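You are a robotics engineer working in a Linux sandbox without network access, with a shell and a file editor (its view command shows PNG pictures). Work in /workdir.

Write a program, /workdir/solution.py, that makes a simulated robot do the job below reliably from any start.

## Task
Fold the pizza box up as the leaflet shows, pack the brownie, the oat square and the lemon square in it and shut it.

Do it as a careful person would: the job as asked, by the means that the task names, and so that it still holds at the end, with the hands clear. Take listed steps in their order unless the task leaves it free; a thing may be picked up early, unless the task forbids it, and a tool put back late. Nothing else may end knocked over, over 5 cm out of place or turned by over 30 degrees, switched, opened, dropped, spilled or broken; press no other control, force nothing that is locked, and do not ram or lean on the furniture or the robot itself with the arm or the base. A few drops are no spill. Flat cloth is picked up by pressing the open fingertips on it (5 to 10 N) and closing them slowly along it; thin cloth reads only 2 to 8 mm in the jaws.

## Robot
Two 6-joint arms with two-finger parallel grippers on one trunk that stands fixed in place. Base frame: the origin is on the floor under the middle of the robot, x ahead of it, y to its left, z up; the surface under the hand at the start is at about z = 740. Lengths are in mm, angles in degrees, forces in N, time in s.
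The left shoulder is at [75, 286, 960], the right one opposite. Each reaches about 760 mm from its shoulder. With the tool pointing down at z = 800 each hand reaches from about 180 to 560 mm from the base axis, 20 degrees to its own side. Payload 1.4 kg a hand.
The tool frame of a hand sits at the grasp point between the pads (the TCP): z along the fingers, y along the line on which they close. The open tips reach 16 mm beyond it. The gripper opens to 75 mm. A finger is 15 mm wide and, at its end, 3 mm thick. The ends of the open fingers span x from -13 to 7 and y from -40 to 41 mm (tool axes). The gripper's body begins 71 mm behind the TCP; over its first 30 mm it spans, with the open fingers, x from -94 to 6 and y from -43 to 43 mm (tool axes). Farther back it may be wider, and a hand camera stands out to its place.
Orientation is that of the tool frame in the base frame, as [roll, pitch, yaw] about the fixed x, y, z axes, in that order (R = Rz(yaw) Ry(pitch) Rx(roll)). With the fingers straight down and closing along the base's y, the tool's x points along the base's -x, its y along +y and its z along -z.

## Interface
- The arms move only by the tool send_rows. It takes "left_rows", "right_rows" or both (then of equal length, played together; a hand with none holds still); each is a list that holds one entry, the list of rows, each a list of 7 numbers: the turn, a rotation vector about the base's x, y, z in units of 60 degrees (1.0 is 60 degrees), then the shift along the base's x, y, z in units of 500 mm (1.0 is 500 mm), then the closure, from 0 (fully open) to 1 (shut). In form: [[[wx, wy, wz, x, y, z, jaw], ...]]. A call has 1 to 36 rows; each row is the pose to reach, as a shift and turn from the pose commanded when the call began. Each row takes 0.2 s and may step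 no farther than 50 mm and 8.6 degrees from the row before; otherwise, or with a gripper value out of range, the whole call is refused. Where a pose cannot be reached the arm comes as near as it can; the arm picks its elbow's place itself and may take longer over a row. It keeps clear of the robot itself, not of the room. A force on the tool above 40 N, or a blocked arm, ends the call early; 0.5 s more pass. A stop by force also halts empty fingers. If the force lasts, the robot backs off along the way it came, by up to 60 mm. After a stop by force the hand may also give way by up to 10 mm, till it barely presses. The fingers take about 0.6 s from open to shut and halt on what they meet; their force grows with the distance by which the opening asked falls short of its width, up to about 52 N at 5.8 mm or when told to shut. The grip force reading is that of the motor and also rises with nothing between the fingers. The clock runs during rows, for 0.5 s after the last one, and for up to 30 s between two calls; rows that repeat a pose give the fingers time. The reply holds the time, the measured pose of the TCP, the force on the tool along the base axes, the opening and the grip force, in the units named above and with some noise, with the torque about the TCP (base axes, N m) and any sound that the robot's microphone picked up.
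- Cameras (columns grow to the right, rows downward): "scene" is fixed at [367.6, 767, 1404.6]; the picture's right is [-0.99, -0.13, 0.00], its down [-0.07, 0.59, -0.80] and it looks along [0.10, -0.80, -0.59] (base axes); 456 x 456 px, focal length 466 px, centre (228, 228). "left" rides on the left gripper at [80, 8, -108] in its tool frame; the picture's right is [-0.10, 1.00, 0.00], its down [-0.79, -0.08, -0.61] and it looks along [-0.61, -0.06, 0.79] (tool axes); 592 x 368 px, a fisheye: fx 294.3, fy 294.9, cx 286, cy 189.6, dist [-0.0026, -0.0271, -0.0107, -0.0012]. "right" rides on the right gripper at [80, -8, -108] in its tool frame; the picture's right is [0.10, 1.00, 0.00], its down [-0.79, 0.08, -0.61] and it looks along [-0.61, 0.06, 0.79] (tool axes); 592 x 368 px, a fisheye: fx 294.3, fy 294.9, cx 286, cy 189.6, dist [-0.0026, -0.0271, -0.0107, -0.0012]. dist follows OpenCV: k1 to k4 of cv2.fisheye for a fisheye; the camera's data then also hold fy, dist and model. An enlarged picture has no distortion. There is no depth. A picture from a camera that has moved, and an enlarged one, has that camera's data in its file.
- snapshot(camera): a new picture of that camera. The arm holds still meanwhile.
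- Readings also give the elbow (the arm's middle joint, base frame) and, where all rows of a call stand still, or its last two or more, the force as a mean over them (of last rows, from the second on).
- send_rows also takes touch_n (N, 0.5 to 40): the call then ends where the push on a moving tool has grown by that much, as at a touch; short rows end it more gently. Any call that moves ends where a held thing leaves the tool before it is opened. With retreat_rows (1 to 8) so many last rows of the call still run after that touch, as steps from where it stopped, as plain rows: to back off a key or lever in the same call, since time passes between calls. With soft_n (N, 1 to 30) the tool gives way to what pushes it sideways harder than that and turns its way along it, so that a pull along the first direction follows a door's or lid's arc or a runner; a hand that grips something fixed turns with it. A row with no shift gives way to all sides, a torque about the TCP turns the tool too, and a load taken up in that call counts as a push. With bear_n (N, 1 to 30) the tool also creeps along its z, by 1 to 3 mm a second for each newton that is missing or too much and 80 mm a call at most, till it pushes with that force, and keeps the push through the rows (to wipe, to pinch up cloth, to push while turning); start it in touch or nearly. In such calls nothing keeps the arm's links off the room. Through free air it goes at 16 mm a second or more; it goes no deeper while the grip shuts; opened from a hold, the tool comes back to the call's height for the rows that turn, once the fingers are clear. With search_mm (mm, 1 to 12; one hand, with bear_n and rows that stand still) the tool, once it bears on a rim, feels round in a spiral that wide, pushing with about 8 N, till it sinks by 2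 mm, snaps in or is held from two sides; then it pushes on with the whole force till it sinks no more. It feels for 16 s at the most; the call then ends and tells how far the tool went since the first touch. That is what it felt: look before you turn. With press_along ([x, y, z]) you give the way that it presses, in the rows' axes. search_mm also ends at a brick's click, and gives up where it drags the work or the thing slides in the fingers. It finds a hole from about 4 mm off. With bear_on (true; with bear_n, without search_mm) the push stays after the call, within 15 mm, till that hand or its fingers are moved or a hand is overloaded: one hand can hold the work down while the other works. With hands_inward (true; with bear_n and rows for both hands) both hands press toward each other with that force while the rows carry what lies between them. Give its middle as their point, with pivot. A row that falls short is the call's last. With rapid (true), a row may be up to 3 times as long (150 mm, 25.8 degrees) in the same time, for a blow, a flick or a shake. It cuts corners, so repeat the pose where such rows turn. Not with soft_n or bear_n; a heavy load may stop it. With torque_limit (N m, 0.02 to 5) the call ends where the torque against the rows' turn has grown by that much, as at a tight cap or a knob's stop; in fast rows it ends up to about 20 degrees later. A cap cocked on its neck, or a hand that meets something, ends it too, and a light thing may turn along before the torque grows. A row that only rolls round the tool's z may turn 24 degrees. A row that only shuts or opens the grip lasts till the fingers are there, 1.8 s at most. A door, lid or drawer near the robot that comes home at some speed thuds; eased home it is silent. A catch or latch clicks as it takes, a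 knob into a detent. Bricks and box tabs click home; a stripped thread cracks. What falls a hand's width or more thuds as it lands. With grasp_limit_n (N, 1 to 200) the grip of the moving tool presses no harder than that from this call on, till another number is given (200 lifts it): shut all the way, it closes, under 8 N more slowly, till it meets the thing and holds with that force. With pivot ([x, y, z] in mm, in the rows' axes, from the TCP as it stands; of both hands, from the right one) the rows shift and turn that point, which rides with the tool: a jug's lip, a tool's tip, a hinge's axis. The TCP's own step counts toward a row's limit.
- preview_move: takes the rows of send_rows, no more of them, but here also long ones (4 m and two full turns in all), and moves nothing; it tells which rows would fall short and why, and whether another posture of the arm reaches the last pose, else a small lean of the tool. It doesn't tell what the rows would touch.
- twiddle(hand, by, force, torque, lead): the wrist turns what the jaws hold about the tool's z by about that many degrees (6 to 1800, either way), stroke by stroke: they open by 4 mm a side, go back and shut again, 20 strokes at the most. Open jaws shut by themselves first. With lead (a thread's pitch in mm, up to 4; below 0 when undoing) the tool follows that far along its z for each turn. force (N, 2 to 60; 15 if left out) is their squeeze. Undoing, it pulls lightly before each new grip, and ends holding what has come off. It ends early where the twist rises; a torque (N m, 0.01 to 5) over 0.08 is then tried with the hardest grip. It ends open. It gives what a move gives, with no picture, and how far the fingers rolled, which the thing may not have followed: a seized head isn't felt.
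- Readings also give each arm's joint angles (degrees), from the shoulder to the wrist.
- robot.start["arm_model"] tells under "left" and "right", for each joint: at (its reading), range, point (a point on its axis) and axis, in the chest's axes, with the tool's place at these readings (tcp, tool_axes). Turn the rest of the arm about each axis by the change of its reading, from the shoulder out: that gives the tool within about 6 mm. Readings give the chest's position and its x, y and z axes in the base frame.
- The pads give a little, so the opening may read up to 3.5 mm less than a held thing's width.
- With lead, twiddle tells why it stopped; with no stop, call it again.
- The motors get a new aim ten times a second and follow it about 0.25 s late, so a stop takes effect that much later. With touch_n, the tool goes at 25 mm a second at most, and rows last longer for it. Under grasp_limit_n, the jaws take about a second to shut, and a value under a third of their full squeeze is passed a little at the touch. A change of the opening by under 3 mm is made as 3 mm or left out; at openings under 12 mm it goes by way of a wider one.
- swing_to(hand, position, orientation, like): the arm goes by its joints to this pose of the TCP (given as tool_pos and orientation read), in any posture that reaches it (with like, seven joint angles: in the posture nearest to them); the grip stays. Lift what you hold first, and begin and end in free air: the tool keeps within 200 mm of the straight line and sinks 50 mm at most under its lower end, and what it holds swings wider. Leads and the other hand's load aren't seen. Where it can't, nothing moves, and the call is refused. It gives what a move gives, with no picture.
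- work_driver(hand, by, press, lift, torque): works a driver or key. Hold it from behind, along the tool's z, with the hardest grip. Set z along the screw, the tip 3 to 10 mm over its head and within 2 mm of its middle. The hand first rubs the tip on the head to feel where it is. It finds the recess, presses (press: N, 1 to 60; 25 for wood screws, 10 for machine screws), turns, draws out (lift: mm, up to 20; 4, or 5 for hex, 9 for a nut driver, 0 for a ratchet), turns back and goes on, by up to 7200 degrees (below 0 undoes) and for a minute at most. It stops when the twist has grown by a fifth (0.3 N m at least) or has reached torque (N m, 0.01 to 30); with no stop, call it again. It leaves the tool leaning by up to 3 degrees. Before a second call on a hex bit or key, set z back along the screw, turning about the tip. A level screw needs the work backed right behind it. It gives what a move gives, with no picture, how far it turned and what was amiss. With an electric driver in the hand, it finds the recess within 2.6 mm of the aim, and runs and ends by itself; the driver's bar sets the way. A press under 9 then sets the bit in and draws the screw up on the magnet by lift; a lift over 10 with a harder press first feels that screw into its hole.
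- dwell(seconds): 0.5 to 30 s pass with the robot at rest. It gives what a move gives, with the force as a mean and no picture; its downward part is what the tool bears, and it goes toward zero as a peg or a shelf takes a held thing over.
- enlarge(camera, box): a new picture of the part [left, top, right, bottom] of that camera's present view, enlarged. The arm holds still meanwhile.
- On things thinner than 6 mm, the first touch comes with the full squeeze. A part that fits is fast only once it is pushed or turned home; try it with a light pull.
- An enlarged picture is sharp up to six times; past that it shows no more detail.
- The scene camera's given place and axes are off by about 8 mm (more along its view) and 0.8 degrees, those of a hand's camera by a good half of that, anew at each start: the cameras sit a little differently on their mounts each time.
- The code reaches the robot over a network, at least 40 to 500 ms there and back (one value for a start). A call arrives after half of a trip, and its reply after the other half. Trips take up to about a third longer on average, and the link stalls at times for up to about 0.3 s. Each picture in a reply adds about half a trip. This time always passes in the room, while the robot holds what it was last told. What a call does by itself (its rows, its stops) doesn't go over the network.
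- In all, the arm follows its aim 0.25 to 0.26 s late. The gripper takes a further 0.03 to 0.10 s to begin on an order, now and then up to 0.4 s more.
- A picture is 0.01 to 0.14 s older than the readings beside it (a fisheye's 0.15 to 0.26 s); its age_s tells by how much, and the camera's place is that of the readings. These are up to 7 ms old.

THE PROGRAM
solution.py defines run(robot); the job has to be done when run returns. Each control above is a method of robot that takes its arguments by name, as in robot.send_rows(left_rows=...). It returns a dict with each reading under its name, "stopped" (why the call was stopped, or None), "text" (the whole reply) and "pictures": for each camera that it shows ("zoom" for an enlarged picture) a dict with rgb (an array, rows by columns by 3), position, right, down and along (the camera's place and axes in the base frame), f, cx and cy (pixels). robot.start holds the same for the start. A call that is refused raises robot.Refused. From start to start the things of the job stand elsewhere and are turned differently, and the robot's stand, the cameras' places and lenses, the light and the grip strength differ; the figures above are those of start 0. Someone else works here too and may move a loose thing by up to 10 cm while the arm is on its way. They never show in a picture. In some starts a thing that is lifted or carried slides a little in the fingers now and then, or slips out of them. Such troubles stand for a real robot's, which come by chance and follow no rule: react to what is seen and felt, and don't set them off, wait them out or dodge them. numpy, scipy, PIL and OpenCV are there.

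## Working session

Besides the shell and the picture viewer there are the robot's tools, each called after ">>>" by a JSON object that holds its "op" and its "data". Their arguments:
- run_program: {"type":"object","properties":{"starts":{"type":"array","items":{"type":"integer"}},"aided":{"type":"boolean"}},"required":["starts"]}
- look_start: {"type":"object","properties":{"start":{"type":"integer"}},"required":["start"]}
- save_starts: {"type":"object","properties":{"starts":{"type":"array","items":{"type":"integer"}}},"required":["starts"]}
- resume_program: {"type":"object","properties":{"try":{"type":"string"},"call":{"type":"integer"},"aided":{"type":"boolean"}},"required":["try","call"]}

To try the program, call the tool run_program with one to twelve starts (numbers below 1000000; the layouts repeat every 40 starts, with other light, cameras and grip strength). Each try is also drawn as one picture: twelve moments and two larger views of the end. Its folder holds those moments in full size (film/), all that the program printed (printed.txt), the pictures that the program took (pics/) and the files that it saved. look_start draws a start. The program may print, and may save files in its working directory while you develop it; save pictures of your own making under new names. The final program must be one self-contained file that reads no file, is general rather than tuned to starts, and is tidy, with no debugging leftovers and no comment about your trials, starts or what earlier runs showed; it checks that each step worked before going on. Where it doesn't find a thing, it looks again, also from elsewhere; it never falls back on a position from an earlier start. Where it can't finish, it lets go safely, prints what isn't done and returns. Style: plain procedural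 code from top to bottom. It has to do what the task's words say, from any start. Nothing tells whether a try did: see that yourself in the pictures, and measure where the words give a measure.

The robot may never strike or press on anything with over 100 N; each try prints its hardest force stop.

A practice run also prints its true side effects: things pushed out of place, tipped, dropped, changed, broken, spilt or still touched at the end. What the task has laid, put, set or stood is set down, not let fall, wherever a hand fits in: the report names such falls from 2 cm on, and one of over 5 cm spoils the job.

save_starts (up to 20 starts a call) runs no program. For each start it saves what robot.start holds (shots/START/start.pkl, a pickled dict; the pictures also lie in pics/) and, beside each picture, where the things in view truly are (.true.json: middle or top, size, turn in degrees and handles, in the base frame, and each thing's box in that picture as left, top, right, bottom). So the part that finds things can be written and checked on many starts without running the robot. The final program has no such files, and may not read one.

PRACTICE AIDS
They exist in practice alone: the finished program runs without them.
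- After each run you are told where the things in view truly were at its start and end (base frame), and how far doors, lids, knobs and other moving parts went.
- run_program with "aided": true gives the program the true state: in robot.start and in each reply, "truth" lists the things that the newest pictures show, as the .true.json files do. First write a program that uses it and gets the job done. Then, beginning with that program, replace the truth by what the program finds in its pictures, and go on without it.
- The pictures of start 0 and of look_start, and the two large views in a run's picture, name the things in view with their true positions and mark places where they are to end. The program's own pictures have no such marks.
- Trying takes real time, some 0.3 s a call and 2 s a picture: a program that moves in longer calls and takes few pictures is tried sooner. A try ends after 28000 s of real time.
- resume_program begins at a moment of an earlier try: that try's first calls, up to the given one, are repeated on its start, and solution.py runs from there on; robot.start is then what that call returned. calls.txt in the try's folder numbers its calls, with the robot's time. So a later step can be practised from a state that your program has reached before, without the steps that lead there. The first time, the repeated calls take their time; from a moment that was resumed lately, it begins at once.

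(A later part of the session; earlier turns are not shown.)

```bash
cd /workdir; wc -l src/*.py tmp/main*.py dev/*; cat src/a_arm.py
```

```text
  233 src/a_arm.py
  185 src/b_box.py
  218 src/e_fold.py
   69 src/z_dev.py
   40 tmp/main.py
   41 tmp/main_035.py
   22 tmp/main_044.py
   51 tmp/main_052.py
   43 tmp/main_054.py
    9 dev/ang.py
   21 dev/dry.py
    5 dev/env.py
   68 dev/flatfit.py
   40 dev/k1.py
  139 dev/k2.py
   39 dev/k3.py
   12 dev/k4.py
   38 dev/k5.py
   95 dev/k6.py
   84 dev/k7.py
   17 dev/kin.py
   39 dev/lib0.py
   13 dev/m.py
    2 dev/mk.sh
    3 dev/show.sh
   15 dev/vis0.py
 1541 total
"""Fold the pizza box as its leaflet shows, pack the three cakes in it and shut it.

Lengths are in mm, forces in N. The box frame has its origin on the table under the middle of the
box's floor, x across the box and y toward the lid.
"""
import cv2
import numpy as np
from scipy.ndimage import map_coordinates
from scipy.optimize import least_squares
from scipy.spatial import cKDTree
from scipy.spatial.transform import Rotation

HANDS = ('left', 'right')
OTHER = {'left': 'right', 'right': 'left'}
SIGN = {'left': 1, 'right': -1}
TABLE = 740.0
X_AXIS, Y_AXIS, UP = np.eye(3)
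DOWN = np.diag([-1.0, 1.0, -1.0])
S = {}  # what is known just now: the robot, its arms, the box and the room round it


class Setback(Exception):
    """A move or a step did not go as planned."""


def sind(a):
    return np.sin(np.radians(a))


def cosd(a):
    return np.cos(np.radians(a))


def norm(v):
    return np.linalg.norm(v, axis=-1)


def rot(w):
    w = np.asarray(w, float)
    return Rotation.from_rotvec(w.reshape(-1, 3)).as_matrix().reshape(w.shape[:-1] + (3, 3))


def turn(axis, degrees):
    return rot(np.radians(np.asarray(degrees, float))[..., None] * axis)


def rotvec(R):
    return Rotation.from_matrix(R.reshape(-1, 3, 3)).as_rotvec().reshape(R.shape[:-1])


def times(R, v):
    return (R @ np.asarray(v, float)[..., None])[..., 0]


def inverse(R):
    return np.swapaxes(R, -1, -2)


# ---------------------------------------------------------------- the arms

Q_ZERO = np.radians([0, 0, 90, 0, 90, 0])
Q_LOW = np.radians([-148, -88, 2, -88, 2, -118])
Q_HIGH = np.radians([173, 118, 175, 88, 178, 118])
JOINTS = np.array([[60, 0, 919.1], [80, 0, 960], [80, 0, 1224], [325, 0, 1284], [399, 0, 1284], [434.3, 0, 1284]])
TCP = np.array([565.3, 0, 1240])
TOOL = np.array([[0, 0, 1.0], [0, 1, 0], [-1, 0, 0]])
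TIP = np.array([0, 0, 14.0])  # the fingertips in the tool frame
MASSES = [(1, 1.24, (80, 0, 1092)), (2, 0.85, (202.5, 0, 1254)), (3, 0.46, (362, 0, 1284)),
          (4, 0.35, (434.3, 0, 1284)), (5, 0.7, (480.3, 0, 1280))]  # link, kg, place
STIFFNESS = np.array([80, 80, 80, 10, 10, 10.0])  # N m per radian
FRICTION = np.radians([0.3, 0.85, 0.55, 0.3, 0.45, 0.45])  # how far the joints trail their command


def links(hand, q):
    """Turn and shift of each link, and the point and direction of each joint's axis."""
    s = SIGN[hand]
    axes = np.array([[0, 0, -s], [0, 1, 0], [0, 1, 0], [0, 1, 0], [0, 0, s], [-s, 0, 0]], float)
    turns = rot((q - Q_ZERO)[..., None] * axes)
    R, t, out = np.eye(3), np.array([0, 300.0 * s, 0]) + 0 * q[..., :3], []
    for i in range(6):
        point = R @ JOINTS[i] + t
        R = R @ turns[..., i, :, :]
        t = point - R @ JOINTS[i]
        out.append((R, t, point, R @ axes[i]))
    return out


def forward(hand, q):
    R, t = links(hand, q)[5][:2]
    return R @ TCP + t, R @ TOOL


def backward(hand, p, R):
    """Joint angles for a tool pose, and their margin to the limits in degrees (below 0: out of reach)."""
    s = SIGN[hand]
    c = p + R @ [-44, 0, -166.3] - [60, 300 * s, 960]
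    az = np.arctan2(c[..., 1], c[..., 0])
    ca, sa = np.cos(az)[..., None], np.sin(az)[..., None]
    M = R @ TOOL.T
    m0, m1 = ca * M[..., 0, :] + sa * M[..., 1, :], ca * M[..., 1, :] - sa * M[..., 0, :]
    pitch = (np.arctan2(-M[..., 2, 0], m0[..., 0]) + np.pi / 2) % (2 * np.pi) - np.pi / 2
    r, z = np.hypot(c[..., 0], c[..., 1]) - 20 - 74 * np.cos(pitch), c[..., 2] + 74 * np.sin(pitch)
    d = np.hypot(r, z)
    upper = np.arctan2(r, z) - np.arccos(np.clip((264 ** 2 + d * d - 252.24 ** 2) / (528 * d), -1, 1))
    fore = np.arctan2(r - 264 * np.sin(upper), z - 264 * np.cos(upper)) % (2 * np.pi) - np.radians(76.24)
    q = np.stack([-s * az, upper, fore - upper + np.pi / 2, pitch - fore,
                  np.pi / 2 + s * np.arcsin(np.clip(m1[..., 0], -1, 1)), -s * np.arctan2(-m1[..., 2], m1[..., 1])], -1)
    return q, np.minimum(np.degrees(np.minimum(q - Q_LOW, Q_HIGH - q)).min(-1), (514 - d) / 2)


def torques(L, point, force):
    """Joint torques (N m) of a force at a point."""
    return np.stack([(np.cross(axis, point - at) * force).sum(-1) for _, _, at, axis in L], -1) / 1000


def weight_torques(hand, q):
    L = links(hand, q)
    return sum(torques(L, L[i][0] @ c + L[i][1], -9.81 * m * UP) * (np.arange(6) <= i) for i, m, c in MASSES)


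def misreading(hand, q):
    """True minus read joint angles: an offset, a bend under the arm's weight and play in the gears."""
    offset, bend, play = S['errors'][hand]
    tau = weight_torques(hand, q)
    return np.radians(offset + bend * tau + play * np.tanh(tau / 0.05))


def read_joints(hand):
    R = Rotation.from_euler('xyz', S['reply'][hand + '_orientation'], degrees=True).as_matrix()
    return backward(hand, np.array(S['reply'][hand + '_tool_pos']), R)[0]


def true_pose(hand):
    q = read_joints(hand)
    return forward(hand, q + misreading(hand, q))


def opening(hand):
    return S['reply'][hand + '_gripper_width']


def take_over(hand, w):
    """Go on from where the arm is read to be."""
    q = read_joints(hand)
    S[hand] = dict(sent=q, aim=q + misreading(hand, q), lead=np.zeros(6), w=w, F=np.zeros(3), off=np.zeros(3))


# ---------------------------------------------------------------- moving

def pose(p, R, w=None, off=TIP, F=(0, 0, 0), n=0):
    """A waypoint: the tool's point `off` is at p and pushes with F; the jaws are w apart; n rows lead there."""
    return dict(p=np.array(p, float), R=R, w=w, off=np.array(off, float), F=np.array(F, float), n=n)


def on_box(way):
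    c, R = S['place']
    return [dict(k, p=c + R @ k['p'], R=R @ k['R'], F=R @ k['F']) for k in way]


def tool_poses(way):
    return np.array([k['p'] - k['R'] @ k['off'] for k in way]), np.array([k['R'] for k in way])


def send(hand, Q, W, **options):
    """Play joint targets and openings as rows."""
    arm, rows = S[hand], []
    p, R = forward(hand, np.vstack([arm['sent'], Q]))
    parts = np.maximum(norm(np.diff(p, axis=0)) / 44, np.degrees(norm(rotvec(R[1:] @ inverse(R[:-1])))) / 7.8)
    joint_steps = np.degrees(abs(np.diff(np.vstack([arm['sent'], Q]), axis=0))).max(1)
    parts = np.maximum(parts, joint_steps / (5.5 if norm(arm['F']) > 6 else 11))
    for a, b, w, m in zip(np.vstack([arm['sent'], Q]), Q, W, parts.astype(int) + 1):
        rows += [np.r_[a + (b - a) * (i + 1) / m, w] for i in range(m)]
    for first in range(0, len(rows), 36):
        chunk = np.array(rows[first:first + 36])
        (p0, R0), (p, R) = forward(hand, arm['sent']), forward(hand, chunk[:, :6])
        table = np.c_[np.degrees(rotvec(R @ R0.T)) / 60, (p - p0) / 500, np.clip(1 - chunk[:, 6] / 75, 0, 1)]
        S['reply'] = reply = S['robot'].send_rows(**{hand + '_rows': [table.tolist()]}, **options)
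        arm['sent'], arm['w'] = chunk[-1, :6], chunk[-1, 6]
        if reply['stopped'] or 'out of reach' in reply['text']:
            take_over(hand, arm['w'] if arm['w'] == 0 else opening(hand))
            raise Setback(reply['stopped'] or 'the %s arm fell short' % hand)


def follow(hand, Q, W, push=0, wait=0, **options):
    """Take the arm through the true joint angles Q, allowing for misreading and friction."""
    arm, lead = S[hand], []
    for step in np.diff(np.vstack([arm['aim'], Q]), axis=0):
        arm['lead'] = np.clip(arm['lead'] + 3 * step, -FRICTION, FRICTION)
        lead.append(arm['lead'])
    aims = np.clip(Q - misreading(hand, Q) + lead + push, Q_LOW + 0.02, Q_HIGH - 0.02)
    send(hand, np.vstack([aims] + [aims[-1]] * wait), list(W) + [W[-1]] * wait, **options)
    arm['aim'] = Q[-1]


def overshoot(hand, Q, point, force):
    """How far the soft joints must be aimed beyond Q to push with that force."""
    push = torques(links(hand, Q), point, force) / STIFFNESS
    return push * np.minimum(1, 86 / (norm(forward(hand, Q + push)[0] - forward(hand, Q)[0]) + 1e-9))[..., None]


def move(hand, way, step=30, swing=6.5, **options):
    """Go straight from waypoint to waypoint."""
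    arm, rows = S[hand], []
    (p, R), w, F, off = forward(hand, arm['aim']), arm['w'], arm['F'], arm['off']
    for k in way:
        start, v = p + R @ k['off'], rotvec(k['R'] @ R.T)
        far = max(norm(k['p'] - start), norm(k['p'] - k['R'] @ k['off'] - p))
        n = k['n'] or int(max(far / step, np.degrees(norm(v)) / swing, norm(k['F'] - F) / 3.5)) + 1
        w = w if k['w'] is None else k['w']
        for t in np.arange(1, n + 1) / n:
            Rt, c = rot(v * t) @ R, start + (k['p'] - start) * t
            rows.append((c - Rt @ k['off'], Rt, w, c + Rt @ (off - k['off']) * (1 - t), F + (k['F'] - F) * t))
        p, R, F, off = rows[-1][0], rows[-1][1], k['F'], k['off']
    P, R, W, touch, forces = (np.array(column) for column in zip(*rows))
    Q, margin = backward(hand, P, R)
    if margin.min() < -1:
        raise Setback('a pose is beyond the %s arm' % hand)
    follow(hand, Q, W, overshoot(hand, Q, touch, forces), **options)
    arm['F'], arm['off'] = F, off


def work(hand, way, **options):
    move(hand, on_box(way), **options)


def pushing(hand):
    """The force with which the tool pushes, from how far the joints stay behind their command."""
    q, trust = read_joints(hand), 1 / np.array([0.4, 1.3, 0.8, 0.1, 0.08, 0.08])
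    p, R = forward(hand, q)
    J = torques(links(hand, q), p + R @ S[hand]['off'], np.eye(3)).T
    return np.linalg.lstsq(J * trust[:, None], STIFFNESS * (S[hand]['sent'] - q) * trust, rcond=None)[0]
```

```bash
cd /workdir; cat src/b_box.py; cat src/z_dev.py
```

```text
# ---------------------------------------------------------------- the box

def mirrored(half):
    return half + [(-x, y) for x, y in half[::-1]]


def flipped(s, outline):
    return [(s * x, y) for x, y in outline]


# Each panel: its parent, a point of its crease, the way out from there and its outline, all as it lies flat.
PANELS = {'floor': (None, (0, 0), (0, 1), mirrored([(76.5, 81.6), (76.5, -81.6)])),
          'front wall': ('floor', (0, -81.6), (0, -1), mirrored([(76.3, -81.6), (76.3, -128.6)])),
          'wall top': ('front wall', (0, -128.6), (0, -1), mirrored([(72.4, -128.6), (72, -135.3)])),
          'inner wall': ('wall top', (0, -135.3), (0, -1), mirrored([(72, -135.3), (69.6, -178.4)])),
          'back wall': ('floor', (0, 81.6), (0, 1), mirrored([(75.5, 128.9), (75.5, 81.6)])),
          'lid': ('back wall', (0, 128.9), (0, 1), mirrored([(72, 280.4), (72, 128.9)])),
          'lid flap': ('lid', (0, 280.4), (0, 1), mirrored([(54.8, 318.5), (66.4, 280.4)]))}
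SIDE = {-1: 'left', 1: 'right'}
for s, name in SIDE.items():
    PANELS[name + ' side'] = ('floor', (76.5 * s, 0), (s, 0), flipped(
        s, [(76.5, 78.25), (121.9, 78.25), (121.9, -78.25), (76.5, -78.25)]))
    PANELS[name + ' front ear'] = (name + ' side', (0, -78.25), (0, -1), flipped(
        s, [(78.6, -78.25), (119.9, -78.25), (119.8, -117.2), (109.6, -136.9), (78.6, -136.9)]))
    PANELS[name + ' back ear'] = (name + ' side', (0, 78.25), (0, 1), flipped(
        s, [(78.7, 78.25), (78.7, 131.9), (110.5, 131.9), (120, 112.4), (120, 78.25)]))
    PANELS[name + ' lid wing'] = ('lid', (72 * s, 0), (s, 0), flipped(
        s, [(72, 273), (109.7, 258.1), (109.8, 176.7), (102.6, 162.3), (94.8, 150), (86.9, 141.1), (79, 135.9),
            (72, 134.2)]))


def panel_frames(angles):
    """Turn and shift that take each panel from flat to its place in the box frame."""
    frames = {}
    for name, (parent, crease, out, _) in PANELS.items():
        R0, t0 = frames[parent] if parent else (np.eye(3), np.zeros(3))
        crease, R = np.array([*crease, 1.5]), turn(np.array([out[1], -out[0], 0.0]), angles.get(name, 0))
        frames[name] = (R0 @ R, t0 + R0 @ (crease - R @ crease))
    return frames


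def spread(outline, step=8):
    """Points all over a panel."""
    P = np.array(outline, 'f4')
    grid = np.mgrid[P[:, 0].min():P[:, 0].max():step, P[:, 1].min():P[:, 1].max():step].reshape(2, -1).T
    points = [p for p in grid if cv2.pointPolygonTest(P, (float(p[0]), float(p[1])), False) > 0]
    for a, b in zip(P, np.roll(P, 1, 0)):
        points += list(np.linspace(a, b, int(norm(b - a) / step) + 2))
    return np.c_[points, np.full(len(points), 1.5)]


PANEL_POINTS = {name: spread(panel[3]) for name, panel in PANELS.items()}


def card_points(angles, skip=()):
    return np.vstack([PANEL_POINTS[name] @ R.T + t for name, (R, t) in panel_frames(angles).items() if name not in skip])


def to_box(p):
    return (p - S['place'][0]) @ S['place'][1]


def from_box(p):
    return np.asarray(p, float) @ S['place'][1].T + S['place'][0]


# ---------------------------------------------------------------- keeping clear

# The arm as balls (x, y, z, radius): a finger and the gripper in the tool frame, the rest on its links.
FINGER = np.array([(0, 2, 8, 6), (-8, 5, -15, 13), (-15, 9, -44, 20), (-50, 10, -50, 15), (-82, 11, -56, 15)], float)
PALM = np.array([(-20, 22, -78, 24), (-68, 22, -78, 24), (-20, -22, -78, 24), (-68, -22, -78, 24), (-44, 0, -105, 32),
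                 (-44, 0, -135, 32), (-44, 0, -166, 32), (92, 0, -120, 22), (20, 0, -118, 10), (55, 0, -119, 10)], float)
LIMBS = {3: np.array([(399, 0, 1319, 40), (399, 0, 1349, 44), (325, 0, 1284, 38), (362, 0, 1314, 38)], float),
         2: np.array([(x, 0, 1284, 35) for x in (275, 225, 175, 125, 80)], float),
         1: np.array([(80, 0, z, 40) for z in (1224, 1145, 1066)], float)}
RADII = np.vstack([FINGER, FINGER, PALM, *LIMBS.values()])[:, 3]
CELL, MAP_CORNER, MAP_SHAPE = 4.0, np.array([0, -700.0]), (250, 350)  # the map of the table


def balls(hand, q, w):
    L = links(hand, q)
    R, p = L[5][0] @ TOOL, L[5][0] @ TCP + L[5][1]
    finger = FINGER[:, :3] + np.asarray(w, float)[..., None, None] * [0, 0.5, 0] + 0 * p[..., None, :]
    tool = np.concatenate([finger, finger * [1, -1, 1], PALM[:, :3] + 0 * p[..., None, :]], -2)
    limbs = [B[:, :3] @ inverse(L[i][0]) + L[i][1][..., None, :] for i, B in LIMBS.items()]
    return np.concatenate([tool @ inverse(R) + p[..., None, :]] + limbs, -2)


def on_map(distances, P):
    cell = np.clip(((P[..., :2] - MAP_CORNER) / CELL + 0.5).astype(int), 0, np.array(MAP_SHAPE) - 1)
    return distances[cell[..., 0], cell[..., 1]]


def off_body(hand, B):
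    """Least distance of the balls from the robot's chest and shoulder."""
    d = np.minimum(np.hypot(np.maximum(B[..., 0] - 161, 0), np.maximum(B[..., 2] - 857, 0)),
                   np.hypot(B[..., 0] - 60, B[..., 1] - 300 * SIGN[hand]) - 57)
    return (d - RADII)[..., :-6].min(-1)


def room(hand, B):
    """Least distance of the balls from the robot's body, the table and the things on it."""
    d = B[..., 2] - TABLE - 3
    d[..., [0, 1, 5, 6]] = 999
    for distances, top in S['things']:
        d = np.minimum(d, np.hypot(on_map(distances, B), np.maximum(B[..., 2] - top, 0)))
    return np.minimum((d - RADII).min(-1), off_body(hand, B))


def off_card(B, angles=None, skip=()):
    """Least distance of the balls from the panels that stand up."""
    P = card_points(angles or S['angles'], skip)
    P = np.vstack([from_box(P[P[:, 2] > 8]), np.zeros(3)])
    return (np.minimum(cKDTree(P).query(B, distance_upper_bound=120)[0], 120) - RADII).min(-1)


def apart(B, other):
    """Least distance of the balls from those of the other arm, in any of its poses."""
    A, C = B.reshape(-1, 3).astype('f4'), other.reshape(-1, 3).astype('f4')
    d = np.sqrt(np.maximum((A * A).sum(1)[:, None] + (C * C).sum(1) - 2 * A @ C.T, 0))
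    d -= np.tile(RADII, len(C) // len(RADII)).astype('f4')
    return (d.min(1).reshape(B.shape[:-1]) - RADII).min(-1)


def arm_now(hand):
    """The arm where it is and where it is aimed."""
    return balls(hand, np.array([S[hand]['aim'], S[hand]['sent']]), S[hand]['w'])


def reach(hand, way):
    """Joint angles, their margins and the balls along a way, and the balls where its forces aim the arm."""
    P, R = tool_poses(way)
    Q, margin = backward(hand, P, R)
    W = [k['w'] or 0 for k in way]
    push = overshoot(hand, Q, np.array([k['p'] for k in way]), np.array([k['F'] for k in way]))
    return Q, margin, balls(hand, Q, W), balls(hand, Q + push, W)


def between(points):
    return np.vstack([np.linspace(a, b, int(np.degrees(abs(b - a).max()) / 3.5) + 2)[1:]
                      for a, b in zip(points[:-1], points[1:])])


def raised(hand, p, R, z):
    """Joint angles at the highest place up to z over a pose that the arm reaches."""
    Q, margin = backward(hand, p + np.linspace(0, max(z - p[2], 0), 9)[:, None] * UP, R + np.zeros((9, 1, 1)))
    return Q[max(np.cumprod(margin > 2).sum() - 1, 0)]


def travel(hand, target, load=0):
    """Go to a waypoint in free air by a route that keeps clear of everything; a load hangs that far down."""
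    arm, dice = S[hand], np.random.default_rng(0)
    w = arm['w'] if target['w'] is None else target['w']
    start, end = forward(hand, arm['aim']), (target['p'] - target['R'] @ target['off'], target['R'])
    goal, margin = backward(hand, *end)
    if margin < -1:
        raise Setback('a pose is beyond the %s arm' % hand)
    other, best = arm_now(OTHER[hand]), (-np.inf, None)
    for attempt in range(160):
        heights = [0, 860, 900, 950][attempt] + np.zeros(2) if attempt < 4 else dice.uniform(800, 1000, 2)
        a, b = raised(hand, *start, heights[0]), raised(hand, *end, heights[1])
        middle = (a + b) / 2 + (attempt > 3) * dice.normal(0, [0.3, 0.35, 0.25, 0.3, 0.25, 0.2])
        Q = between([arm['aim'], a, np.clip(middle, Q_LOW + 0.1, Q_HIGH - 0.1), b, goal])
        B = balls(hand, Q, max(w, arm['w']))
        tips = forward(hand, Q)[0][:, 2] - 14 - load - TABLE
        clear = np.min([room(hand, B) * 2, off_card(B - load * UP) * 1.5, apart(B, other) - 5, tips], 0)
        score = clear.min() - min(clear[0], clear[-1], 30)
        if score > best[0]:
            best = (score, Q)
        if score > -3:
            break
    if best[0] < -20:
        raise Setback('no clear way for the %s arm' % hand)
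    p, R = forward(hand, np.vstack([arm['aim'], best[1]]))
    cost = np.cumsum(np.maximum(norm(np.diff(p, axis=0)) / 38, np.degrees(norm(rotvec(R[1:] @ inverse(R[:-1])))) / 7.2))
    at = np.linspace(0, cost[-1], int(cost[-1]) + 2)[1:]
    Q = np.array([np.interp(at, np.r_[0, cost], np.r_[first, column]) for first, column in zip(arm['aim'], best[1].T)]).T
    arm['F'], arm['off'] = np.zeros(3), target['off']
    follow(hand, Q, [w] * len(Q))


def park(hand):
    travel(hand, pose([280, 340 * SIGN[hand], 950], DOWN, 75))


# ---- dev only
import pickle,time
np.set_printoptions(precision=1,suppress=True,linewidth=170)
LOG=[];OUT=[];TRUTH={};RESUME=None
def say(*a): OUT.append(' '.join(str(x) for x in a))
def note(r):
    TRUTH.update({t['name'].replace('pizza box ',''):t for t in r.get('truth',[])})
class Spy:
    def __init__(s,r): s.r=r;s.start=r.start;s.Refused=r.Refused
    def __getattr__(s,n):
        def f(**k):
            if LOG: LOG[-1][2]=state()
            r=getattr(s.r,n)(**k);LOG.append([n,r,None]);note(r)
            lines=[l for l in r['text'].split('\n') if l and not l.startswith(('left_','right_','chest','time','left joints','right joints','stops so'))]
            if n=='send_rows' and lines: say('!!',len(LOG),' '.join(lines)[:170])
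            return r
        return f
def state(): return {k:(dict(v) if isinstance(v,dict) and k!='reply' else v) for k,v in S.items() if k not in('robot','things','reply','views','free')}
def true_angles(): return {n:t['now'] for n,t in TRUTH.items() if 'now' in t}
def tr():
    b=TRUTH.get('pizza box')
    if not b: return ''
    return f"{b['centre'][0]:.0f},{b['centre'][1]:.0f},{b['yaw']:.0f}"+(f" t{b['tilt']:.0f} " if b.get('tilt') else ' ')+' '.join(''.join(w[0] for w in n.split())+f"{a:.0f}" for n,a in sorted(true_angles().items()) if abs(a)>.5 and (abs(a-SEEN.get(n,0))>1.5) and not SEEN.update({n:a}))
SEEN={}
def rep(tag,*hs):
    t=''
    for h in hs:
        p,R=true_pose(h);g,GR=forward(h,S[h]['aim']);off=S[h]['off'];BR=S['place'][1]
        f=lambda v:','.join(f'{x:.0f}' for x in v)
        t+=f" {h[0]} {f(to_box(g+GR@off))} e{f((p+R@off-g-GR@off)@BR)} F{f(pushing(h)@BR)} w{opening(h):.1f}"
    say(len(LOG),str(tag)+t,'|',tr())
def setbox():
    b=TRUTH['pizza box'];S['place']=(np.array([*b['centre'][:2],740.]),turn(UP,b['yaw']));S['angles']=true_angles()
def zoom_at(P,mm):
    cam=S['scene'];d=from_box(P)-cam['position'];z=d@cam['along']
    u=np.array([cam['cx']+cam['f']*(d@cam['right'])/z,cam['cy']+cam['f']*(d@cam['down'])/z]);r=cam['f']*mm/2/z
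    u=np.clip(u,r,456-r)
    return S['robot'].enlarge(camera='scene',box=[int(b) for b in(u[0]-r,u[1]-r,u[0]+r,u[1]+r)])
CAL34={'left':np.array([[-0.03,0.05,-0.2,-0.85,0.97,-0.78],[0,-0.02,0.24,-0.05,-0.45,0],[0,0.01,-0.02,0.13,0.03,0.06]]),
 'right':np.array([[-0.91,0.57,-0.25,-0.35,-0.75,-1.6],[0,0.01,0.19,-0.15,-0.11,0.03],[0,0.06,-0.03,0.54,0.04,0.83]])}
def things34():
    S['things']=[]
    for a,b,r,top in(((389,345),(700,345),19,840),((446,-125),(407,-301),55,771)):
        m=np.ones(MAP_SHAPE,'u1');f=lambda p:tuple(int(v) for v in((np.array(p)-MAP_CORNER)/CELL)[::-1])
        cv2.line(m,f(a),f(b),0,int(r/2));S['things'].append((cv2.distanceTransform(m,cv2.DIST_L2,5)*CELL,top))
def run(robot):
    S['robot']=Spy(robot);S['reply']=robot.start
    if RESUME:
        d=f'/workdir/runs/{RESUME[0]}/';L=pickle.load(open(d+'log.pkl','rb'))[:RESUME[1]];S.update(pickle.load(open(d+'state.pkl','rb')))
        for t,r,st in L:
            LOG.append([t,{k:v for k,v in r.items() if k!='pictures'},st]);note(r)
            if 'left_tool_pos' in r: S['reply']=r
        if 'qg' in st['left']:
            S['errors']=CAL34
            for h in HANDS: o=st[h];S[h]=dict(sent=o['q'],aim=backward(h,*o['goal'])[0],lead=o['ff'],w=75*(1-o['j']),F=o.get('F',np.zeros(3)),off=o.get('off',np.zeros(3)))
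            for k in [k for k in S if k in('T','last','cal','Bp','BR','held')]: del S[k]
        else:
            S.update(st)
            if RESUME[0]<'039':
                for h in HANDS: S[h].update({k:L[-2][2][h][k] for k in('aim','F','off')})
    else:
        note(robot.start);S['scene']=robot.start['pictures']['scene']
    try: main()
    except Exception as e:
        import traceback;say(traceback.format_exc()[-330:])
    finally:
        if LOG: LOG[-1][2]=state()
        pickle.dump(LOG,open('log.pkl','wb'));open('out.txt','w').write('\n'.join(OUT)+'\n')
        pickle.dump({k:v for k,v in S.items() if k!='robot'},open('state.pkl','wb'))
```

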